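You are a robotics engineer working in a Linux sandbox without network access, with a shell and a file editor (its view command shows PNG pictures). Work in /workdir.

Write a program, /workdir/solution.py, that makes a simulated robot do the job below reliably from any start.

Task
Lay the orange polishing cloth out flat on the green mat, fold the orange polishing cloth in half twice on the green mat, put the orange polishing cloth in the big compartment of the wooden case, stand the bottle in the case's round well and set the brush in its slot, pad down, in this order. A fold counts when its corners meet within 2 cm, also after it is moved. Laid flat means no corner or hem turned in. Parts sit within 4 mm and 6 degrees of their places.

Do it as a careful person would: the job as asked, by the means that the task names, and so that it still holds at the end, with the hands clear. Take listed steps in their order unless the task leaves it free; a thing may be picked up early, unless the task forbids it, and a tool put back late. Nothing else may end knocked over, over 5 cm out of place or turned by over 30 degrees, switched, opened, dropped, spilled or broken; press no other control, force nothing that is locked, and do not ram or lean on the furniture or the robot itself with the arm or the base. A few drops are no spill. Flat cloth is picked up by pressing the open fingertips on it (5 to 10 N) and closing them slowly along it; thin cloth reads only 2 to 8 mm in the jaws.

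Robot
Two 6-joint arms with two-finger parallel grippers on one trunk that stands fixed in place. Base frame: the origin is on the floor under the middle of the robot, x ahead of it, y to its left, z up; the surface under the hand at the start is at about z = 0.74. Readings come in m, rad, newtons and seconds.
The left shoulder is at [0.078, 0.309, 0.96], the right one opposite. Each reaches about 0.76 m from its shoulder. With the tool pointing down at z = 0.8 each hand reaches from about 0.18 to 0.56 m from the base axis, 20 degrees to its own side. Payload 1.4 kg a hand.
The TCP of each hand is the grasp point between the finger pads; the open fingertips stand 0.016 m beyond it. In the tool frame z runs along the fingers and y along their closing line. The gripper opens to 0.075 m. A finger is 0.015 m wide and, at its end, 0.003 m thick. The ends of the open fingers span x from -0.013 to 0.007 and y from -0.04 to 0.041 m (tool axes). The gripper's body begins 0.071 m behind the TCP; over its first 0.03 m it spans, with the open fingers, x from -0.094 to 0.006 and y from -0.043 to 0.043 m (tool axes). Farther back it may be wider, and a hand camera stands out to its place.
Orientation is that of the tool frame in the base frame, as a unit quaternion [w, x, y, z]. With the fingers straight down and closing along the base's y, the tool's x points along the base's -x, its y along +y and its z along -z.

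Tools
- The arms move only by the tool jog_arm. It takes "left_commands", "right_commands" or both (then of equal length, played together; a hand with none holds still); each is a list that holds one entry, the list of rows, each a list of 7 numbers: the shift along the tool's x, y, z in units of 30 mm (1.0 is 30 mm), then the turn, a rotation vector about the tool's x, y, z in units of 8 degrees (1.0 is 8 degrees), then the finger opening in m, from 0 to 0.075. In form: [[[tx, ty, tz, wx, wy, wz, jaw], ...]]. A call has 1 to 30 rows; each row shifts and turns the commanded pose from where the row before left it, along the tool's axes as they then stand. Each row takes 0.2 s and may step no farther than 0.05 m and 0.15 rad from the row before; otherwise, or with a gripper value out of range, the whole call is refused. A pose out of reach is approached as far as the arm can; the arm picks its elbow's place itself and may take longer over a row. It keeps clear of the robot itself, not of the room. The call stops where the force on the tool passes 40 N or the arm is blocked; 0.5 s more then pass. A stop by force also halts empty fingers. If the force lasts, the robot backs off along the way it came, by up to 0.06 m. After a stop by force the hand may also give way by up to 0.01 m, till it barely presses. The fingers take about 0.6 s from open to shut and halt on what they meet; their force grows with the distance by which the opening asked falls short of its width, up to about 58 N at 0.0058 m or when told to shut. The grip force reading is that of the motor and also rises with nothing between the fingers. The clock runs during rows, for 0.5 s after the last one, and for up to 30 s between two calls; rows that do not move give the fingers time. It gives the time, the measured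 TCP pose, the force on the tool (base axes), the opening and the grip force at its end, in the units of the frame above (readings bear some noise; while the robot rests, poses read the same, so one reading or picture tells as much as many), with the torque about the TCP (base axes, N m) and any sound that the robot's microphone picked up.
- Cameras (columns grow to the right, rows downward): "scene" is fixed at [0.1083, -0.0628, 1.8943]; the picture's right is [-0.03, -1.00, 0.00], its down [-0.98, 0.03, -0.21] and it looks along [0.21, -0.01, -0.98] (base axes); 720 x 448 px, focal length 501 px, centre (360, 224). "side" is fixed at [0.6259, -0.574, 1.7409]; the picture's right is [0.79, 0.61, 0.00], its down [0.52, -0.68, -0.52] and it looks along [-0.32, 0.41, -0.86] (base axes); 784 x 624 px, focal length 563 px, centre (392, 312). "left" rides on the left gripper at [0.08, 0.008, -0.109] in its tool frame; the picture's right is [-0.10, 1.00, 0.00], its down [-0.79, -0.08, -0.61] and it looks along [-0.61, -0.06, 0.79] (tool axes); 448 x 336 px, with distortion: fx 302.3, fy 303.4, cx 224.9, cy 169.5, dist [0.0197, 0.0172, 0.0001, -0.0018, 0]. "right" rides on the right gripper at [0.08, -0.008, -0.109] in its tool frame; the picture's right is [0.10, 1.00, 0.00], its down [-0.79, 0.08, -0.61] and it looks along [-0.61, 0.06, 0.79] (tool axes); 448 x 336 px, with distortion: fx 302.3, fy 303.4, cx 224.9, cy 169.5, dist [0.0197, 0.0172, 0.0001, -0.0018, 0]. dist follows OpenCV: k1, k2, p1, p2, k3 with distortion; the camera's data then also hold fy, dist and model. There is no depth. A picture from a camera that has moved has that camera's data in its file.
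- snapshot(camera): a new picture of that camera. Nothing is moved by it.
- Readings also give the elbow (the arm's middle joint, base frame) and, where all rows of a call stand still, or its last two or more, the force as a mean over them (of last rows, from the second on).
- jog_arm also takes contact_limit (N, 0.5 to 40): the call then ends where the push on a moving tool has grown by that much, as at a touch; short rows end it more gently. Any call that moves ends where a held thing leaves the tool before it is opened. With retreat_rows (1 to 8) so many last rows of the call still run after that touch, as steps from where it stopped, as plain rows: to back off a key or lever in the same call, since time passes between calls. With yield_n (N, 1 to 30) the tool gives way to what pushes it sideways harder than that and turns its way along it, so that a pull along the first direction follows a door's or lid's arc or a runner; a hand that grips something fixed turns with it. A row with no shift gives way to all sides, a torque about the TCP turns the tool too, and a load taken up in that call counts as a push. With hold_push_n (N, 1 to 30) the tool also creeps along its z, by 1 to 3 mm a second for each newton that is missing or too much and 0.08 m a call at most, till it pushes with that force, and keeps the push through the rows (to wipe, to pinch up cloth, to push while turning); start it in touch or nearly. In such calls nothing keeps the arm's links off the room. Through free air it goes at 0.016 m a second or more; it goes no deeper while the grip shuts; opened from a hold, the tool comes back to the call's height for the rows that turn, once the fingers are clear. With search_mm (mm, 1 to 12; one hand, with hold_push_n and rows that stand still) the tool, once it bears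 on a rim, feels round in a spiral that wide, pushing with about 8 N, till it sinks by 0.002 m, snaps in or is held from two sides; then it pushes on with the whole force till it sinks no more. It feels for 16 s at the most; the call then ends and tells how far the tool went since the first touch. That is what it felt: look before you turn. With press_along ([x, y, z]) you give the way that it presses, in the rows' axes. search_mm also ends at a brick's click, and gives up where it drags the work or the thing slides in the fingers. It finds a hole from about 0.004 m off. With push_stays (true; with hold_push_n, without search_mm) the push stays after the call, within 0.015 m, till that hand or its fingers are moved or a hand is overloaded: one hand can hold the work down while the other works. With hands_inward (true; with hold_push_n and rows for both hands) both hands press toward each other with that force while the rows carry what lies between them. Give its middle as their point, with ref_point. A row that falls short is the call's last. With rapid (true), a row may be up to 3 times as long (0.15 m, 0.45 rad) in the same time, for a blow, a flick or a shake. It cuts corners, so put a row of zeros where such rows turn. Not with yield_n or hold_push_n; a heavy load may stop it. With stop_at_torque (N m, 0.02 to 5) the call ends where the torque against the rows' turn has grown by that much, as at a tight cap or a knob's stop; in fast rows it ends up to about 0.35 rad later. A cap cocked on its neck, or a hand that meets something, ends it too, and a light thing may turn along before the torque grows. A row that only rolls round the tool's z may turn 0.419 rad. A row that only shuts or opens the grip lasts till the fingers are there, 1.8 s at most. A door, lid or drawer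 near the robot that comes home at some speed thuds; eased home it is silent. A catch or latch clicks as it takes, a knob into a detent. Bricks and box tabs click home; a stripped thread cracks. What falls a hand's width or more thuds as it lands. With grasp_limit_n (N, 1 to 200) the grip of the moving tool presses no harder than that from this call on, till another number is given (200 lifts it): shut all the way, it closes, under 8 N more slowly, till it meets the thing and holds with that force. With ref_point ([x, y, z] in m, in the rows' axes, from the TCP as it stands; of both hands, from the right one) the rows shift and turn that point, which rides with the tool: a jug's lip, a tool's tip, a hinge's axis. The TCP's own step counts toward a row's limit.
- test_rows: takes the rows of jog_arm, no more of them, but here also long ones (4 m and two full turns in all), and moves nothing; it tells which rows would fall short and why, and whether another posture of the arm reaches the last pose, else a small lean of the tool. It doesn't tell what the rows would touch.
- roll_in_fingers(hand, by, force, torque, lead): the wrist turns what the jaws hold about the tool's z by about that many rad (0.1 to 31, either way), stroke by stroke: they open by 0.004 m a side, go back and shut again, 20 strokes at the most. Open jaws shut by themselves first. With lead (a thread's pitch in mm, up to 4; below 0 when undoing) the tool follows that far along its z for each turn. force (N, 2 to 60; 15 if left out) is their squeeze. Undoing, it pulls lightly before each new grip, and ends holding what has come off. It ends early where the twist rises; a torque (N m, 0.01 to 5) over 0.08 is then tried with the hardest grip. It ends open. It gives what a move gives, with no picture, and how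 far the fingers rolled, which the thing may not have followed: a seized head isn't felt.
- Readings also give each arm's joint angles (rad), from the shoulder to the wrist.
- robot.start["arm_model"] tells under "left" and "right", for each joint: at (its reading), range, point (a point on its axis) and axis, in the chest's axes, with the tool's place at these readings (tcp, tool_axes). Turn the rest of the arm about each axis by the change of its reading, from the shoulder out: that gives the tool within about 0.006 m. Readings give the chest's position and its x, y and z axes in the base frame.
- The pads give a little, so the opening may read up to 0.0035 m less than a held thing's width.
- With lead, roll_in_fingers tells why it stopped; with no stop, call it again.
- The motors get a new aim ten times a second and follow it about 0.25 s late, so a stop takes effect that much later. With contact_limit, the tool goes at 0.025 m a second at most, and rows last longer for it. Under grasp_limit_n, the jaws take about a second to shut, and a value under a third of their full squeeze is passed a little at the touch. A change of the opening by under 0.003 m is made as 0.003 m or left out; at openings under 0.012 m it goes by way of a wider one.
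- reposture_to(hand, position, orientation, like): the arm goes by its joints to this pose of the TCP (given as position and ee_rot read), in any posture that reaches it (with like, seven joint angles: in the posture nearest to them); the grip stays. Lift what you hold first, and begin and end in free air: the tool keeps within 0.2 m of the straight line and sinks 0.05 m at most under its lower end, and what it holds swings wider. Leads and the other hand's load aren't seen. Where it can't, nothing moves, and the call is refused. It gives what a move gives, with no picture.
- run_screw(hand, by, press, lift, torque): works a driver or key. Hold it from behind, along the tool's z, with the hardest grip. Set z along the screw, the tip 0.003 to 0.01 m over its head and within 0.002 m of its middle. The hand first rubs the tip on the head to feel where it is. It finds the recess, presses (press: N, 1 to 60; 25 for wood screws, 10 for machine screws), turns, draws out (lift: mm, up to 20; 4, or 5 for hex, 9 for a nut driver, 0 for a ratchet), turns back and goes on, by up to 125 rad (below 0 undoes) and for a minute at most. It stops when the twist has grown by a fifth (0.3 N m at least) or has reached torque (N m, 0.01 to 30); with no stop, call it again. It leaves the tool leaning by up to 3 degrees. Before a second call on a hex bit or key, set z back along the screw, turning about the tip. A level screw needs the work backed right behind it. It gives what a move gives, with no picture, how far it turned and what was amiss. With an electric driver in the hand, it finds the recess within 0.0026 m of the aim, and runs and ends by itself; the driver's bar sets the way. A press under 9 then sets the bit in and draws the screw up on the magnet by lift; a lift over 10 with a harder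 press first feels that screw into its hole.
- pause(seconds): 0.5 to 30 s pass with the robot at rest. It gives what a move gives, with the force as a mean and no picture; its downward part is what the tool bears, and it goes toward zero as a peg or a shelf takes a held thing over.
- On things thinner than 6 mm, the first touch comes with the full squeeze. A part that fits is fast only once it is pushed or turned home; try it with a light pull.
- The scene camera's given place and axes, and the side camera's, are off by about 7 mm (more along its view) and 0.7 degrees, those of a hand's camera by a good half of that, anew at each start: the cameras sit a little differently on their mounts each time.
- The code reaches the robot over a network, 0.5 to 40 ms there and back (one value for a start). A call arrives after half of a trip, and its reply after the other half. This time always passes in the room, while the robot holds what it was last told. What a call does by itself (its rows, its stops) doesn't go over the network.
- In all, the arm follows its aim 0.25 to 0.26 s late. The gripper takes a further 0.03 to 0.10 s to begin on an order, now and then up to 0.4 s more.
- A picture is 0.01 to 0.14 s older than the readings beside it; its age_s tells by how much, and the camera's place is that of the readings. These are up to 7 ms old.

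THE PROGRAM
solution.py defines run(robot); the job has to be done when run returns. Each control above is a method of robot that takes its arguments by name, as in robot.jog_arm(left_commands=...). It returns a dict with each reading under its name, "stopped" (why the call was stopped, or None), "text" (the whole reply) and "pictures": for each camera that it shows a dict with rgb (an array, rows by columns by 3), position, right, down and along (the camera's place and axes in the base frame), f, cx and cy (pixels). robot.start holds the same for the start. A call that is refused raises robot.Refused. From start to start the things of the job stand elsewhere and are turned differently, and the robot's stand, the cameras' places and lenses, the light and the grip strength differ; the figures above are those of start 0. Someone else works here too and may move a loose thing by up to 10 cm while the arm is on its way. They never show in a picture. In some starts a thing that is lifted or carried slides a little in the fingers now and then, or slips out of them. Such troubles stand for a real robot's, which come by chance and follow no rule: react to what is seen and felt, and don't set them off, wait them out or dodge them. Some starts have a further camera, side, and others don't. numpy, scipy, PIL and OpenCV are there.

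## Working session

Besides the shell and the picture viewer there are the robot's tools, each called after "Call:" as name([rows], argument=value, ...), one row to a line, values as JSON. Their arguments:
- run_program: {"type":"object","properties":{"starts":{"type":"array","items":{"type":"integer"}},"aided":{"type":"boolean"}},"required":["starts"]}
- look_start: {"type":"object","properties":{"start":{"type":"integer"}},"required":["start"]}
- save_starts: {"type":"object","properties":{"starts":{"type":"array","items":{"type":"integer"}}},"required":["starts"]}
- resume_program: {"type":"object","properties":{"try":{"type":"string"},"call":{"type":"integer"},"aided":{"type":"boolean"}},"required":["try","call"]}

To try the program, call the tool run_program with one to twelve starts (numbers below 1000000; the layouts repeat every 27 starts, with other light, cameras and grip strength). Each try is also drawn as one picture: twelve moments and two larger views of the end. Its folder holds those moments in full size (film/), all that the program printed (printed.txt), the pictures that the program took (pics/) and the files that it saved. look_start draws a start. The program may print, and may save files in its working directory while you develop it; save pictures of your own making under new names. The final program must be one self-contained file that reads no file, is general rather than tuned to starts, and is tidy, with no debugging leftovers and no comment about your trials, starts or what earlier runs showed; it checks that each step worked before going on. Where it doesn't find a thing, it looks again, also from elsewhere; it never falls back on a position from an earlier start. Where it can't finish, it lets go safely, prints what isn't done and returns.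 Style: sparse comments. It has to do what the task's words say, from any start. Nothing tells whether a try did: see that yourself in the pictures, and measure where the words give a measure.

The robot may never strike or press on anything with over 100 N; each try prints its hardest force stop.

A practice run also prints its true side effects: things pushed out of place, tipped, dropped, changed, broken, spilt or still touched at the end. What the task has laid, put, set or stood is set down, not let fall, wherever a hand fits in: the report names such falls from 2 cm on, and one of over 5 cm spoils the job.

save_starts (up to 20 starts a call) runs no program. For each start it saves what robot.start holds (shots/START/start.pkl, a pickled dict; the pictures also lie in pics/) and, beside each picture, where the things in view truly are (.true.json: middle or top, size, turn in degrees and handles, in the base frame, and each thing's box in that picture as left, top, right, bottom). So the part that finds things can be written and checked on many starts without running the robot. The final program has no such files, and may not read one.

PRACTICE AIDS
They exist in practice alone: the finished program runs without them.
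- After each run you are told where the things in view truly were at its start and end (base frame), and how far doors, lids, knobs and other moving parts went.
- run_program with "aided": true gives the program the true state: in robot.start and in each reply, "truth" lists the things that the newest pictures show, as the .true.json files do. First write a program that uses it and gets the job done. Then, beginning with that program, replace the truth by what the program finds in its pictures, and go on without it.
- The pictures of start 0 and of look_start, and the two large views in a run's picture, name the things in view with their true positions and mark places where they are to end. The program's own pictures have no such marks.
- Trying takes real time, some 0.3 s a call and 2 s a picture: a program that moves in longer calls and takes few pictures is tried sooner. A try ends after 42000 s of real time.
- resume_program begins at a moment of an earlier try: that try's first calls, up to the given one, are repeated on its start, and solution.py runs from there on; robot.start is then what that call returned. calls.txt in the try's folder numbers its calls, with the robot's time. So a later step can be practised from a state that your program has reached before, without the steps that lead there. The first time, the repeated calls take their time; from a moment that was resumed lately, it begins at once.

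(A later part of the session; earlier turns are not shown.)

Call:
run_program(starts=[108,109,110,113,114,116,117,122,124,128,129,131], aided=true)

```text
start 108: the program ran to its end; ended at 839 s after 510 calls; force stops 0; side effects: none; picture: runs/241_start108/film.png
truly, at the start (base frame, m): orange polishing cloth middle [0.447, -0.444, 0.756], its own corners [[0.411, -0.342, 0.741], [0.452, -0.416, 0.741], [0.53, -0.51, 0.741], [0.487, -0.414, 0.741]], 26% lying open; green mat top [0.475, -0.155, 0.74], turned -90.0 degrees; big compartment of the wooden case top [0.435, 0.198, 0.75], turned -90.0 degrees; cleaner bottle middle [0.5, 0.435, 0.789], turned -43.0 degrees; record brush middle [0.399, 0.332, 0.76], turned -81.0 degrees; cleaning job tray middle [0.435, 0.21, 0.747], turned -90.0 degrees; wooden case middle [0.435, 0.168, 0.758], turned -90.0 degrees
truly, at the end (base frame, m): orange polishing cloth middle [0.418, -0.123, 0.746], its own corners [[0.376, -0.263, 0.742], [0.358, -0.229, 0.741], [0.357, 0.002, 0.741], [0.353, -0.005, 0.741]], 47% lying open; green mat top [0.475, -0.155, 0.74], turned -90.0 degrees; big compartment of the wooden case top [0.431, 0.199, 0.75], turned -91.0 degrees; cleaner bottle middle [0.485, 0.083, 0.799], turned -87.0 degrees; record brush middle [0.401, 0.084, 0.765], turned -90.0 degrees; cleaning job tray middle [0.435, 0.21, 0.747], turned -90.0 degrees; wooden case middle [0.431, 0.169, 0.758], turned -91.0 degrees
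truly, parts that move: channel one fader slides from 0 (shut) to 70 (open) mm: 0 at the start, 0 to 0 on the way, 0 at the end; channel two fader slides from 0 (shut) to 70 (open) mm: 8 at the start, 8 to 8 on the way, 8 at the end; channel three fader slides from 0 (shut) to 70 (open) mm: 4 at the start, 4 to 4 on the way, 4 at the end; channel four fader slides from 0 (shut) to 70 (open) mm: 0 at the start, 0 to 0 on the way, 0 at the end

start 109: the program ran to its end; ended at 955 s after 571 calls; force stops 0; side effects: none; picture: runs/241_start109/film.png
truly, at the start (base frame, m): orange polishing cloth middle [0.497, -0.466, 0.757], its own corners [[0.425, -0.378, 0.741], [0.483, -0.442, 0.741], [0.597, -0.46, 0.741], [0.466, -0.53, 0.741]], 27% lying open; green mat top [0.525, -0.155, 0.74], turned -90.0 degrees; big compartment of the wooden case top [0.485, 0.198, 0.75], turned -90.0 degrees; cleaner bottle middle [0.554, 0.421, 0.789], turned 162.0 degrees; record brush middle [0.449, 0.332, 0.76], turned -81.0 degrees; cleaning job tray middle [0.485, 0.21, 0.747], turned -90.0 degrees; wooden case middle [0.485, 0.168, 0.758], turned -90.0 degrees
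truly, at the end (base frame, m): orange polishing cloth middle [0.491, -0.149, 0.742], its own corners [[0.394, -0.28, 0.751], [0.631, -0.255, 0.751], [0.586, -0.018, 0.741], [0.356, -0.046, 0.759]], 90% lying open; green mat top [0.525, -0.155, 0.74], turned -90.0 degrees; big compartment of the wooden case top [0.485, 0.198, 0.75], turned -90.0 degrees; cleaner bottle middle [0.734, 0.266, 0.757], turned 45.0 degrees; record brush middle [0.449, 0.332, 0.76], turned -81.0 degrees; cleaning job tray middle [0.485, 0.21, 0.747], turned -90.0 degrees; wooden case middle [0.485, 0.168, 0.758], turned -90.0 degrees
truly, parts that move: channel one fader slides from 0 (shut) to 70 (open) mm: 0 at the start, 0 to 0 on the way, 0 at the end; channel two fader slides from 0 (shut) to 70 (open) mm: 8 at the start, 8 to 8 on the way, 8 at the end; channel three fader slides from 0 (shut) to 70 (open) mm: 4 at the start, 4 to 4 on the way, 4 at the end; channel four fader slides from 0 (shut) to 70 (open) mm: 0 at the start, 0 to 0 on the way, 0 at the end; channel five fader slides from 0 (shut) to 70 (open) mm: 8 at the start, 8 to 8 on the way, 8 at the end

start 110: the program ran to its end; ended at 938 s after 580 calls; force stops 0; side effects: none; picture: runs/241_start110/film.png
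truly, at the start (base frame, m): orange polishing cloth middle [0.508, -0.236, 0.757], its own corners [[0.471, -0.147, 0.741], [0.516, -0.216, 0.741], [0.597, -0.288, 0.741], [0.5, -0.174, 0.776]], 23% lying open; green mat top [0.525, -0.005, 0.74], turned -90.0 degrees; big compartment of the wooden case top [0.485, 0.348, 0.75], turned -90.0 degrees; cleaner bottle middle [0.54, 0.547, 0.789], turned 124.0 degrees; record brush middle [0.449, 0.482, 0.76], turned -81.0 degrees; cleaning job tray middle [0.485, 0.36, 0.747], turned -90.0 degrees; wooden case middle [0.485, 0.318, 0.758], turned -90.0 degrees
truly, at the end (base frame, m): orange polishing cloth middle [0.525, -0.002, 0.741], its own corners [[0.647, -0.129, 0.741], [0.652, 0.124, 0.753], [0.402, 0.122, 0.741], [0.396, -0.125, 0.752]], 98% lying open; green mat top [0.525, -0.005, 0.74], turned -90.0 degrees; big compartment of the wooden case top [0.482, 0.348, 0.75], turned -91.0 degrees; cleaner bottle middle [0.535, 0.231, 0.799], turned 89.0 degrees; record brush middle [0.453, 0.232, 0.765], turned -91.0 degrees; cleaning job tray middle [0.485, 0.36, 0.747], turned -90.0 degrees; wooden case middle [0.482, 0.318, 0.758], turned -91.0 degrees; channel one fader middle [0.485, -0.648, 0.789], slid to 0.0 (shut 0.0, open 0.07); channel two fader middle [0.481, -0.678, 0.789], slid to 0.008 (shut 0.0, open 0.07); channel three fader middle [0.466, -0.705, 0.789], slid to 0.004 (shut 0.0, open 0.07); channel four fader middle [0.451, -0.731, 0.789], slid to 0.0 (shut 0.0, open 0.07); channel five fader middle [0.447, -0.762, 0.789], slid to 0.008 (shut 0.0, open 0.07); channel six fader middle [0.432, -0.788, 0.789], slid to 0.004 (shut 0.0, open 0.07)
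truly, parts that move: channel one fader slides from 0 (shut) to 70 (open) mm: 0 at the start, 0 to 0 on the way, 0 at the end; channel two fader slides from 0 (shut) to 70 (open) mm: 8 at the start, 8 to 8 on the way, 8 at the end; channel three fader slides from 0 (shut) to 70 (open) mm: 4 at the start, 4 to 4 on the way, 4 at the end; channel four fader slides from 0 (shut) to 70 (open) mm: 0 at the start, 0 to 0 on the way, 0 at the end; channel five fader slides from 0 (shut) to 70 (open) mm: 8 at the start, 8 to 8 on the way, 8 at the end; channel six fader slides from 0 (shut) to 70 (open) mm: 4 at the start, 4 to 4 on the way, 4 at the end

start 113: the program ran to its end; ended at 851 s after 538 calls; force stops 0; side effects: none; picture: runs/241_start113/film.png
truly, at the start (base frame, m): orange polishing cloth middle [0.467, -0.252, 0.757], its own corners [[0.46, -0.149, 0.741], [0.478, -0.227, 0.741], [0.525, -0.346, 0.741], [0.504, -0.221, 0.75]], 23% lying open; green mat top [0.475, 0.045, 0.74], turned -90.0 degrees; big compartment of the wooden case top [0.435, 0.398, 0.75], turned -90.0 degrees; cleaner bottle middle [0.495, 0.646, 0.789], turned -20.0 degrees; record brush middle [0.399, 0.532, 0.76], turned -81.0 degrees; cleaning job tray middle [0.435, 0.41, 0.747], turned -90.0 degrees; wooden case middle [0.435, 0.368, 0.758], turned -90.0 degrees
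truly, at the end (base frame, m): orange polishing cloth middle [0.418, 0.009, 0.742], its own corners [[0.357, 0.134, 0.741], [0.366, -0.119, 0.741], [0.361, -0.12, 0.742], [0.359, 0.129, 0.742]], 50% lying open; green mat top [0.475, 0.045, 0.74], turned -90.0 degrees; big compartment of the wooden case top [0.431, 0.398, 0.75], turned -91.0 degrees; cleaner bottle middle [0.484, 0.283, 0.799], turned -60.0 degrees; record brush middle [0.401, 0.284, 0.765], turned -91.0 degrees; cleaning job tray middle [0.435, 0.41, 0.747], turned -90.0 degrees; wooden case middle [0.431, 0.368, 0.758], turned -91.0 degrees; channel one fader middle [0.435, -0.597, 0.789], slid to 0.0 (shut 0.0, open 0.07); channel two fader middle [0.431, -0.628, 0.789], slid to 0.008 (shut 0.0, open 0.07); channel three fader middle [0.416, -0.655, 0.789], slid to 0.004 (shut 0.0, open 0.07); channel four fader middle [0.401, -0.681, 0.789], slid to 0.0 (shut 0.0, open 0.07); channel five fader middle [0.397, -0.712, 0.789], slid to 0.008 (shut 0.0, open 0.07); channel six fader middle [0.382, -0.738, 0.789], slid to 0.004 (shut 0.0, open 0.07); effect fader middle [0.367, -0.764, 0.789], slid to 0.0 (shut 0.0, open 0.07); mixer effect mute button middle [0.385, -0.79, 0.787], slid to -0.0 (shut 0.0, open 0.002); mixer effect right button middle [0.396, -0.794, 0.788], slid to -0.0 (shut 0.0, open 0.002)
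truly, parts that move: channel one fader slides from 0 (shut) to 70 (open) mm: 0 at the start, 0 to 0 on the way, 0 at the end; channel two fader slides from 0 (shut) to 70 (open) mm: 8 at the start, 8 to 8 on the way, 8 at the end; channel three fader slides from 0 (shut) to 70 (open) mm: 4 at the start, 4 to 4 on the way, 4 at the end; channel four fader slides from 0 (shut) to 70 (open) mm: 0 at the start, 0 to 0 on the way, 0 at the end; channel five fader slides from 0 (shut) to 70 (open) mm: 8 at the start, 8 to 8 on the way, 8 at the end; channel six fader slides from 0 (shut) to 70 (open) mm: 4 at the start, 4 to 4 on the way, 4 at the end; effect fader slides from 0 (shut) to 70 (open) mm: 0 at the start, 0 to 0 on the way, 0 at the end; group fader slides from 0 (shut) to 70 (open) mm: 0 at the start, 0 to 0 on the way, 0 at the end

start 114: the program ran to its end; ended at 1026 s after 659 calls; force stops 1, the hardest at 40 N; side effects: none; picture: runs/241_start114/film.png
truly, at the start (base frame, m): orange polishing cloth middle [0.467, -0.399, 0.757], its own corners [[0.415, -0.306, 0.741], [0.476, -0.368, 0.741], [0.572, -0.44, 0.741], [0.403, -0.442, 0.741]], 30% lying open; green mat top [0.475, -0.105, 0.74], turned -90.0 degrees; big compartment of the wooden case top [0.435, 0.248, 0.75], turned -90.0 degrees; cleaner bottle middle [0.499, 0.487, 0.789], turned 25.0 degrees; record brush middle [0.399, 0.382, 0.76], turned -81.0 degrees; cleaning job tray middle [0.435, 0.26, 0.747], turned -90.0 degrees; wooden case middle [0.435, 0.218, 0.758], turned -90.0 degrees
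truly, at the end (base frame, m): orange polishing cloth middle [0.482, -0.046, 0.744], its own corners [[0.607, -0.072, 0.747], [0.618, -0.054, 0.741], [0.376, -0.122, 0.746], [0.379, -0.112, 0.757]], 46% lying open; green mat top [0.475, -0.105, 0.74], turned -90.0 degrees; big compartment of the wooden case top [0.432, 0.249, 0.75], turned -91.0 degrees; cleaner bottle middle [0.486, 0.133, 0.799], turned -19.0 degrees; record brush middle [0.403, 0.134, 0.765], turned -90.0 degrees; cleaning job tray middle [0.435, 0.26, 0.747], turned -90.0 degrees; wooden case middle [0.432, 0.219, 0.758], turned -91.0 degrees; channel one fader middle [0.434, -0.747, 0.789], slid to 0.0 (shut 0.0, open 0.07); channel two fader middle [0.431, -0.778, 0.789], slid to 0.008 (shut 0.0, open 0.07)
truly, parts that move: channel one fader slides from 0 (shut) to 70 (open) mm: 0 at the start, 0 to 0 on the way, 0 at the end; channel two fader slides from 0 (shut) to 70 (open) mm: 8 at the start, 8 to 8 on the way, 8 at the end; channel three fader slides from 0 (shut) to 70 (open) mm: 4 at the start, 4 to 4 on the way, 4 at the end; channel four fader slides from 0 (shut) to 70 (open) mm: 0 at the start, 0 to 0 on the way, 0 at the end; rack amplifier power switch turns from -13 (shut) to 13 (open) degrees: -13 at the start, -13 to -13 on the way, -13 at the end

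start 116: the program ran to its end; ended at 935 s after 574 calls; force stops 0; side effects: none; picture: runs/241_start116/film.png
truly, at the start (base frame, m): orange polishing cloth middle [0.462, -0.385, 0.754], its own corners [[0.44, -0.281, 0.741], [0.469, -0.356, 0.741], [0.56, -0.476, 0.741], [0.374, -0.395, 0.741]], 35% lying open; green mat top [0.425, -0.055, 0.74], turned -90.0 degrees; big compartment of the wooden case top [0.385, 0.298, 0.75], turned -90.0 degrees; cleaner bottle middle [0.453, 0.543, 0.789], turned -13.0 degrees; record brush middle [0.349, 0.432, 0.76], turned -81.0 degrees; cleaning job tray middle [0.385, 0.31, 0.747], turned -90.0 degrees; wooden case middle [0.385, 0.268, 0.758], turned -90.0 degrees
truly, at the end (base frame, m): orange polishing cloth middle [0.364, -0.028, 0.745], its own corners [[0.494, -0.062, 0.741], [0.347, -0.101, 0.741], [0.392, -0.098, 0.741], [0.398, -0.019, 0.741]], 49% lying open; green mat top [0.425, -0.055, 0.74], turned -90.0 degrees; big compartment of the wooden case top [0.383, 0.296, 0.75], turned -90.0 degrees; cleaner bottle middle [0.437, 0.181, 0.799], turned -63.0 degrees; record brush middle [0.354, 0.181, 0.765], turned -91.0 degrees; cleaning job tray middle [0.385, 0.31, 0.747], turned -90.0 degrees; wooden case middle [0.382, 0.266, 0.758], turned -90.0 degrees; channel one fader middle [0.384, -0.697, 0.789], slid to 0.0 (shut 0.0, open 0.07); channel two fader middle [0.381, -0.728, 0.789], slid to 0.008 (shut 0.0, open 0.07); channel three fader middle [0.366, -0.755, 0.789], slid to 0.004 (shut 0.0, open 0.07); channel four fader middle [0.351, -0.781, 0.789], slid to 0.0 (shut 0.0, open 0.07); channel five fader middle [0.347, -0.812, 0.789], slid to 0.008 (shut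 0.0, open 0.07)
truly, parts that move: channel one fader slides from 0 (shut) to 70 (open) mm: 0 at the start, 0 to 0 on the way, 0 at the end; channel two fader slides from 0 (shut) to 70 (open) mm: 8 at the start, 8 to 8 on the way, 8 at the end; channel three fader slides from 0 (shut) to 70 (open) mm: 4 at the start, 4 to 4 on the way, 4 at the end; channel four fader slides from 0 (shut) to 70 (open) mm: 0 at the start, 0 to 0 on the way, 0 at the end; channel five fader slides from 0 (shut) to 70 (open) mm: 8 at the start, 8 to 8 on the way, 8 at the end; channel six fader slides from 0 (shut) to 70 (open) mm: 4 at the start, 4 to 4 on the way, 4 at the end

start 117: the program ran to its end; ended at 53 s after 53 calls; force stops 0; side effects: none; picture: runs/241_start117/film.png
truly, at the start (base frame, m): orange polishing cloth middle [0.479, -0.374, 0.756], its own corners [[0.497, -0.263, 0.741], [0.505, -0.345, 0.741], [0.541, -0.465, 0.741], [0.406, -0.353, 0.741]], 30% lying open; green mat top [0.525, -0.105, 0.74], turned -90.0 degrees; big compartment of the wooden case top [0.485, 0.248, 0.75], turned -90.0 degrees; cleaner bottle middle [0.486, 0.496, 0.789], turned -94.0 degrees; record brush middle [0.449, 0.382, 0.76], turned -81.0 degrees; cleaning job tray middle [0.485, 0.26, 0.747], turned -90.0 degrees; wooden case middle [0.485, 0.218, 0.758], turned -90.0 degrees
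truly, at the end (base frame, m): orange polishing cloth middle [0.479, -0.374, 0.756], its own corners [[0.497, -0.263, 0.741], [0.505, -0.345, 0.741], [0.541, -0.465, 0.741], [0.406, -0.353, 0.741]], 30% lying open; green mat top [0.525, -0.105, 0.74], turned -90.0 degrees; big compartment of the wooden case top [0.485, 0.248, 0.75], turned -90.0 degrees; cleaner bottle middle [0.486, 0.496, 0.789], turned -94.0 degrees; record brush middle [0.449, 0.382, 0.76], turned -81.0 degrees; wooden case middle [0.485, 0.218, 0.758], turned -90.0 degrees; channel one fader middle [0.484, -0.748, 0.789], slid to 0.0 (shut 0.0, open 0.07)
truly, parts that move: channel one fader slides from 0 (shut) to 70 (open) mm: 0 at the start, 0 to 0 on the way, 0 at the end

start 122: the program ran to its end; ended at 944 s after 582 calls; force stops 0; side effects: none; picture: runs/241_start122/film.png
truly, at the start (base frame, m): orange polishing cloth middle [0.465, -0.309, 0.757], its own corners [[0.476, -0.193, 0.741], [0.47, -0.289, 0.741], [0.515, -0.383, 0.744], [0.474, -0.254, 0.773]], 24% lying open; green mat top [0.525, -0.055, 0.74], turned -90.0 degrees; big compartment of the wooden case top [0.485, 0.298, 0.75], turned -90.0 degrees; cleaner bottle middle [0.523, 0.543, 0.789], turned -73.0 degrees; record brush middle [0.449, 0.432, 0.76], turned -81.0 degrees; cleaning job tray middle [0.485, 0.31, 0.747], turned -90.0 degrees; wooden case middle [0.485, 0.268, 0.758], turned -90.0 degrees
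truly, at the end (base frame, m): orange polishing cloth middle [0.521, -0.114, 0.742], its own corners [[0.617, -0.265, 0.742], [0.657, -0.021, 0.761], [0.426, 0.038, 0.744], [0.377, -0.201, 0.741]], 95% lying open; green mat top [0.525, -0.055, 0.74], turned -90.0 degrees; big compartment of the wooden case top [0.481, 0.296, 0.75], turned -91.0 degrees; cleaner bottle middle [0.536, 0.181, 0.799], turned -114.0 degrees; record brush middle [0.453, 0.181, 0.765], turned -91.0 degrees; cleaning job tray middle [0.485, 0.31, 0.747], turned -90.0 degrees; wooden case middle [0.481, 0.266, 0.758], turned -91.0 degrees; channel one fader middle [0.484, -0.698, 0.789], slid to 0.0 (shut 0.0, open 0.07); channel two fader middle [0.481, -0.728, 0.789], slid to 0.008 (shut 0.0, open 0.07); channel three fader middle [0.466, -0.755, 0.789], slid to 0.004 (shut 0.0, open 0.07); channel four fader middle [0.451, -0.781, 0.789], slid to 0.0 (shut 0.0, open 0.07)
truly, parts that move: channel one fader slides from 0 (shut) to 70 (open) mm: 0 at the start, 0 to 0 on the way, 0 at the end; channel three fader slides from 0 (shut) to 70 (open) mm: 4 at the start, 4 to 4 on the way, 4 at the end; channel two fader slides from 0 (shut) to 70 (open) mm: 8 at the start, 8 to 8 on the way, 8 at the end; channel four fader slides from 0 (shut) to 70 (open) mm: 0 at the start, 0 to 0 on the way, 0 at the end

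start 124: the program ran to its end; ended at 943 s after 555 calls; force stops 0; side effects: none; picture: runs/241_start124/film.png
truly, at the start (base frame, m): orange polishing cloth middle [0.426, -0.453, 0.755], its own corners [[0.398, -0.351, 0.741], [0.427, -0.417, 0.741], [0.521, -0.516, 0.741], [0.377, -0.472, 0.741]], 26% lying open; green mat top [0.425, -0.105, 0.74], turned -90.0 degrees; big compartment of the wooden case top [0.385, 0.248, 0.75], turned -90.0 degrees; cleaner bottle middle [0.449, 0.489, 0.789], turned -152.0 degrees; record brush middle [0.349, 0.382, 0.76], turned -81.0 degrees; cleaning job tray middle [0.385, 0.26, 0.747], turned -90.0 degrees; wooden case middle [0.385, 0.218, 0.758], turned -90.0 degrees
truly, at the end (base frame, m): orange polishing cloth middle [0.414, -0.058, 0.745], its own corners [[0.467, 0.053, 0.741], [0.364, 0.012, 0.741], [0.361, -0.192, 0.741], [0.484, -0.151, 0.741]], 68% lying open; green mat top [0.425, -0.105, 0.74], turned -90.0 degrees; big compartment of the wooden case top [0.382, 0.247, 0.75], turned -91.0 degrees; cleaner bottle middle [0.435, 0.132, 0.799], turned 160.0 degrees; record brush middle [0.352, 0.132, 0.765], turned -91.0 degrees; cleaning job tray middle [0.385, 0.26, 0.747], turned -90.0 degrees; wooden case middle [0.382, 0.217, 0.758], turned -91.0 degrees; channel one fader middle [0.384, -0.747, 0.789], slid to 0.0 (shut 0.0, open 0.07); channel two fader middle [0.381, -0.778, 0.789], slid to 0.008 (shut 0.0, open 0.07); channel three fader middle [0.366, -0.805, 0.789], slid to 0.004 (shut 0.0, open 0.07)
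truly, parts that move: channel one fader slides from 0 (shut) to 70 (open) mm: 0 at the start, 0 to 0 on the way, 0 at the end; channel two fader slides from 0 (shut) to 70 (open) mm: 8 at the start, 8 to 8 on the way, 8 at the end; channel three fader slides from 0 (shut) to 70 (open) mm: 4 at the start, 4 to 4 on the way, 4 at the end; channel four fader slides from 0 (shut) to 70 (open) mm: 0 at the start, 0 to 0 on the way, 0 at the end; channel five fader slides from 0 (shut) to 70 (open) mm: 8 at the start, 8 to 8 on the way, 8 at the end; channel six fader slides from 0 (shut) to 70 (open) mm: 4 at the start, 4 to 4 on the way, 4 at the end; effect fader slides from 0 (shut) to 70 (open) mm: 0 at the start, 0 to 0 on the way, 0 at the end

start 128: the program ran to its end; ended at 942 s after 568 calls; force stops 0; side effects: none; picture: runs/241_start128/film.png
truly, at the start (base frame, m): orange polishing cloth middle [0.439, -0.395, 0.749], its own corners [[0.407, -0.28, 0.741], [0.433, -0.361, 0.741], [0.535, -0.442, 0.739], [0.401, -0.453, 0.716]], 21% lying open; green mat top [0.425, -0.005, 0.74], turned -90.0 degrees; big compartment of the wooden case top [0.385, 0.348, 0.75], turned -90.0 degrees; cleaner bottle middle [0.468, 0.571, 0.789], turned 158.0 degrees; record brush middle [0.349, 0.482, 0.76], turned -81.0 degrees; cleaning job tray middle [0.385, 0.36, 0.747], turned -90.0 degrees; wooden case middle [0.385, 0.318, 0.758], turned -90.0 degrees
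truly, at the end (base frame, m): orange polishing cloth middle [0.312, 0.008, 0.732], its own corners [[0.241, -0.114, 0.68], [0.245, 0.132, 0.679], [0.431, 0.133, 0.751], [0.431, -0.118, 0.741]], 76% lying open; green mat top [0.425, -0.005, 0.74], turned -90.0 degrees; big compartment of the wooden case top [0.383, 0.347, 0.75], turned -90.0 degrees; cleaner bottle middle [0.437, 0.231, 0.799], turned 115.0 degrees; record brush middle [0.355, 0.232, 0.765], turned -91.0 degrees; cleaning job tray middle [0.385, 0.36, 0.747], turned -90.0 degrees; wooden case middle [0.383, 0.317, 0.758], turned -90.0 degrees; channel one fader middle [0.385, -0.647, 0.789], slid to 0.0 (shut 0.0, open 0.07); channel two fader middle [0.381, -0.678, 0.789], slid to 0.008 (shut 0.0, open 0.07); channel three fader middle [0.366, -0.705, 0.789], slid to 0.004 (shut 0.0, open 0.07); channel four fader middle [0.351, -0.731, 0.789], slid to 0.0 (shut 0.0, open 0.07); channel five fader middle [0.347, -0.762, 0.789], slid to 0.008 (shut 0.0, open 0.07); channel six fader middle [0.332, -0.788, 0.789], slid to 0.004 (shut 0.0, open 0.07); effect fader middle [0.317, -0.814, 0.789], slid to 0.0 (shut 0.0, open 0.07)
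truly, parts that move: channel one fader slides from 0 (shut) to 70 (open) mm: 0 at the start, 0 to 0 on the way, 0 at the end; channel two fader slides from 0 (shut) to 70 (open) mm: 8 at the start, 8 to 8 on the way, 8 at the end; channel three fader slides from 0 (shut) to 70 (open) mm: 4 at the start, 4 to 4 on the way, 4 at the end; channel four fader slides from 0 (shut) to 70 (open) mm: 0 at the start, 0 to 0 on the way, 0 at the end; channel five fader slides from 0 (shut) to 70 (open) mm: 8 at the start, 8 to 8 on the way, 8 at the end; channel six fader slides from 0 (shut) to 70 (open) mm: 4 at the start, 4 to 4 on the way, 4 at the end; effect fader slides from 0 (shut) to 70 (open) mm: 0 at the start, 0 to 0 on the way, 0 at the end

start 129: the program ran to its end; ended at 918 s after 563 calls; force stops 0; side effects: none; picture: runs/241_start129/film.png
truly, at the start (base frame, m): orange polishing cloth middle [0.498, -0.327, 0.757], its own corners [[0.483, -0.223, 0.741], [0.485, -0.309, 0.741], [0.556, -0.415, 0.741], [0.536, -0.292, 0.741]], 26% lying open; green mat top [0.575, -0.055, 0.74], turned -90.0 degrees; big compartment of the wooden case top [0.535, 0.298, 0.75], turned -90.0 degrees; cleaner bottle middle [0.585, 0.518, 0.789], turned -89.0 degrees; record brush middle [0.499, 0.432, 0.76], turned -81.0 degrees; cleaning job tray middle [0.535, 0.31, 0.747], turned -90.0 degrees; wooden case middle [0.535, 0.268, 0.758], turned -90.0 degrees
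truly, at the end (base frame, m): orange polishing cloth middle [0.531, -0.054, 0.744], its own corners [[0.567, -0.118, 0.745], [0.608, -0.104, 0.741], [0.598, -0.125, 0.741], [0.568, -0.115, 0.743]], 30% lying open; green mat top [0.575, -0.055, 0.74], turned -90.0 degrees; big compartment of the wooden case top [0.531, 0.298, 0.75], turned -91.0 degrees; cleaner bottle middle [0.585, 0.182, 0.799], turned -125.0 degrees; record brush middle [0.502, 0.182, 0.765], turned -91.0 degrees; cleaning job tray middle [0.535, 0.31, 0.747], turned -90.0 degrees; wooden case middle [0.531, 0.268, 0.758], turned -91.0 degrees; channel one fader middle [0.534, -0.698, 0.789], slid to 0.0 (shut 0.0, open 0.07); channel two fader middle [0.531, -0.728, 0.789], slid to 0.008 (shut 0.0, open 0.07)
truly, parts that move: channel one fader slides from 0 (shut) to 70 (open) mm: 0 at the start, 0 to 0 on the way, 0 at the end; channel two fader slides from 0 (shut) to 70 (open) mm: 8 at the start, 8 to 8 on the way, 8 at the end; channel three fader slides from 0 (shut) to 70 (open) mm: 4 at the start, 4 to 4 on the way, 4 at the end; channel four fader slides from 0 (shut) to 70 (open) mm: 0 at the start, 0 to 0 on the way, 0 at the end

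start 131: the program ran to its end; ended at 944 s after 596 calls; force stops 1, the hardest at 40 N; side effects: none; picture: runs/241_start131/film.png
truly, at the start (base frame, m): orange polishing cloth middle [0.549, -0.384, 0.758], its own corners [[0.539, -0.275, 0.741], [0.559, -0.36, 0.741], [0.628, -0.461, 0.741], [0.475, -0.386, 0.741]], 28% lying open; green mat top [0.525, -0.105, 0.74], turned -90.0 degrees; big compartment of the wooden case top [0.485, 0.248, 0.75], turned -90.0 degrees; cleaner bottle middle [0.525, 0.476, 0.789], turned 106.0 degrees; record brush middle [0.449, 0.382, 0.76], turned -81.0 degrees; cleaning job tray middle [0.485, 0.26, 0.747], turned -90.0 degrees; wooden case middle [0.485, 0.218, 0.758], turned -90.0 degrees
truly, at the end (base frame, m): orange polishing cloth middle [0.48, -0.068, 0.749], its own corners [[0.495, 0.015, 0.748], [0.478, -0.001, 0.742], [0.391, -0.129, 0.747], [0.357, -0.067, 0.741]], 38% lying open; green mat top [0.525, -0.105, 0.74], turned -90.0 degrees; big compartment of the wooden case top [0.483, 0.248, 0.75], turned -91.0 degrees; cleaner bottle middle [0.536, 0.132, 0.799], turned 65.0 degrees; record brush middle [0.453, 0.132, 0.765], turned -91.0 degrees; cleaning job tray middle [0.485, 0.26, 0.747], turned -90.0 degrees; wooden case middle [0.482, 0.218, 0.758], turned -91.0 degrees; channel one fader middle [0.484, -0.748, 0.789], slid to 0.0 (shut 0.0, open 0.07)
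truly, parts that move: channel one fader slides from 0 (shut) to 70 (open) mm: 0 at the start, 0 to 0 on the way, 0 at the end; channel two fader slides from 0 (shut) to 70 (open) mm: 8 at the start, 8 to 8 on the way, 8 at the end; channel three fader slides from 0 (shut) to 70 (open) mm: 4 at the start, 4 to 4 on the way, 4 at the end; channel four fader slides from 0 (shut) to 70 (open) mm: 0 at the start, 0 to 0 on the way, 0 at the end
```

```bash
cd /workdir; ls runs | grep '^241'; for d in runs/241_*; do echo "== $d"; grep -E 'PACKED|again|setback|Setback|EXC|stopped|square|bay' $d/log.txt | cut -c1-200 | head -24; done
```

```text
241_start108
241_start109
241_start110
241_start113
241_start114
241_start116
241_start117
241_start122
241_start124
241_start128
241_start129
241_start131
== runs/241_start108
  setback fold_twice the pinch missed the middle
  setback fold_twice the pinch missed the middle
  setback fold_twice the pinch missed the middle
  setback fold_twice the pinch missed the middle
  setback fold_twice the pinch missed the middle
  again the cloth lies askew
  again the cloth lies askew
== runs/241_start109
  setback fold_twice the cloth was out of reach
[260 405s] turn_square [97, 119, 119, 18] open 0.30 top 20 [[-14,-75,3],[-3,-61,10],[40,-49,1],[16,-75,1]] w [248, 250]
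   square 60/60 16 [157, 138]
  again the corners do not meet
   ! stopped 510 row 6 (left hand): the held thing left the tool; the commanded pose is now the  ['stow', 'move', 'send'] [-0.6, 0.2, 0.7] [1.1, -0.4, -0.1] [0.6174, 0.3801, 0.8221] [0.2764, -0.4109, 
   ! stopped 511 row 16 (left hand): the held thing left the tool; the commanded pose is now the ['stow', 'move', 'send'] [-0.6, 0.3, 0.0] [0.2, -0.3, -0.1] [0.5553, 0.0822, 0.8442] [0.2764, -0.4108, 
EXC <run_path>.Failed: the bottle is not to be seen [('main', 2400)]
== runs/241_start110
Trying again: the hands did not get hold of the corners
  setback fold_once the pinch missed the middle
  setback fold_once the pinch missed the middle
  setback fold_twice the pinch missed the middle
  setback fold_twice the cloth was out of reach
[364 574s] turn_square [100, 124, 117, 17] open 0.31 top 19 [[-17,-74,4],[6,-75,1],[25,-54,1],[-9,-51,5]] w [251, 249]
   square 47/47 16 [143, 152]
  again the corners do not meet
== runs/241_start113
  setback fold_twice the pinch missed the middle
  setback fold_twice the pinch missed the middle
  again the cloth lies askew
  setback fold_twice the pinch missed the middle
  again the cloth lies askew
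  again the cloth lies askew
== runs/241_start114
  setback fold_twice the pinch missed the middle
  setback fold_twice the pinch missed the middle
  again the cloth lies askew
  setback fold_twice the pinch missed the middle
  setback fold_twice the pinch missed the middle
  setback fold_twice the pinch missed the middle
  setback fold_twice the pinch missed the middle
  setback fold_twice the pinch missed the middle
  setback fold_twice the pinch missed the middle
   ! stopped 582 row 2 (left hand): the force on the tool passed its limit at 40 N (the readings ['iron', 'bear', 'send'] [0.8, 0.1, 0.3] [2.0, 1.0, -0.6] [0.4651, -0.01, 0.7659] [0.4981, -0.0966, 0.7
  setback fold_twice the pinch missed the middle
  again the hands did not get hold of the cloth
== runs/241_start116
   ! stopped 61 row 2 (right hand): the held thing left the tool; the commanded pose is now the ['pinch', 'move', 'send'] [0.3, -0.3, 0.1] [-0.3, -0.2, -0.2] [0.2664, 0.4352, 0.9817] [0.4111, -0.4023,
  setback fold_twice the pinch missed the middle
  again the cloth lies askew
[359 556s] turn_square [106, 127, 130, 13] open 0.26 top 16 [[12,-67,1],[21,-53,1],[25,-52,1],[12,-62,3]] w [250, 250]
   square 20/20 13 [131, 135]
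  again the corners do not meet
   ! stopped 401 row 3 (left hand): the held thing left the tool; the commanded pose is now the  ['pinch', 'move', 'send'] [1.2, -1.6, -1.6] [-0.5, -0.2, 0.6] [0.3542, -0.0992, 0.7788] [0.4701, -0.247
== runs/241_start117
EXC <run_path>.Failed: the left hand's camera does not agree with the mat [('main', 2385)]
== runs/241_start122
  setback fold_twice the cloth was out of reach
  setback fold_twice the pinch missed the middle
  setback fold_twice the pinch missed the middle
  again the cloth lies askew
== runs/241_start124
   wipe setback a move was cut short
   wipe setback a move was cut short
  setback fold_twice the pinch missed the middle
  setback fold_twice the pinch missed the middle
  again the cloth lies askew
== runs/241_start128
  setback fold_twice the pinch missed the middle
  setback fold_twice the pinch missed the middle
  again the cloth lies askew
== runs/241_start129
  setback fold_once the cloth was out of reach
  setback fold_once the cloth was out of reach
  again the cloth lies askew
  setback fold_once the cloth was out of reach
[499 826s] turn_square [98, 121, 116, 18] open 0.30 top 17 [[-8,-63,5],[33,-49,1],[23,-70,1],[-7,-60,3]] w [248, 251]
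   square 43/44 19 [139, 161]
  again the corners do not meet
== runs/241_start131
   ! stopped 185 row 2 (left hand): the force on the tool passed its limit at 40 N (the readings ['iron', 'bear', 'send'] [-0.2, 1.0, 0.8] [-0.2, 0.1, -0.3] [0.4374, -0.0124, 0.7602] [0.4402, -0.12, 0
  setback fold_twice the pinch missed the middle
  again the cloth lies askew
  setback fold_twice the pinch missed the middle
  setback fold_twice the cloth was out of reach
  setback fold_twice the pinch missed the middle
  again the cloth lies askew
   ! stopped 489 row 3 (right hand): the held thing left the tool; the commanded pose is now the ['pinch', 'move', 'send'] [-0.6, -0.5, 0.5] [0.6, -0.5, -2.0] [0.5859, 0.0152, 0.7765] [0.5424, -0.1195
```

```bash
cd /workdir; cat src/h_run.py; cat src/exp92.py; wc src/*.py | tail -120 | grep -E 'a_core|b_hands|c_see|d_spread|e_fold|f_things|g_stow|h_run|dev'
```

```text
# ---------------------------------------------------------------- the job

def job(rig):
    """Yields what is still to be done, before each step."""
    yield "the cloth, the bottle and the brush"
    rig.calibrate()
    locate_case(rig)
    say(rig, 'cal')  # DEV
    put_cloth_away(rig)
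    yield "the bottle and the brush"
    stow(rig, Bottle)
    yield "the brush"
    stow(rig, Brush)
    yield "the bottle"
    if not is_stowed(rig, Bottle):
        stow(rig, Bottle)
    yield "the cloth"
    must(is_packed(rig), "it no longer lies folded in the case")


def run(robot):
    rig, left_over = Rig(robot), None
    try:
        for left_over in job(rig):
            pass
        print("The cloth, the bottle and the brush are in the case.")
    except (Failed, robot.Refused) as trouble:
        print("Not put away: %s (%s)." % (left_over, trouble))
    for finish in (put_down, put_down):
        with suppress(Failed, robot.Refused):
            return finish(rig)
def main(robot):
    global LIMIT
    LIMIT = 850
    rig = begin(robot); locate_case(rig); VAR["n"] = int(rig.mat.centre[0] * 1e5)
    try:
      for attempt in range(20):
        try:
            shape = spread(rig, attempt > 0); say(rig, 'flat')
            LIMIT += 200
            try:
                fold_and_pack(rig, shape); say(rig, 'PACKED True %s' % spreadof(rig))
            finally: LIMIT -= 200
        except Setback as s: print('  again', s)
        if rig.robot.t > LIMIT - 130: break
        if not any(arm.holding for arm in rig.arms): fetch(rig)
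    except Failed as f: print('FAILED', f)
    LIMIT = rig.robot.t + 260
    put_down(rig)
    stow(rig, Bottle); stow(rig, Brush)
    print('END', is_stowed(rig, Bottle)); rig.park()
   654   3789  29152 src/a_core.py
   219   1457  10407 src/b_hands.py
   151    978   7957 src/c_see.py
   477   3066  22904 src/d_spread.py
   111    782   6909 src/dev.py
   306   2039  15348 src/e_fold.py
   195   1223   9664 src/f_things.py
   235   1302  10013 src/g_stow.py
    33    112    980 src/h_run.py
```

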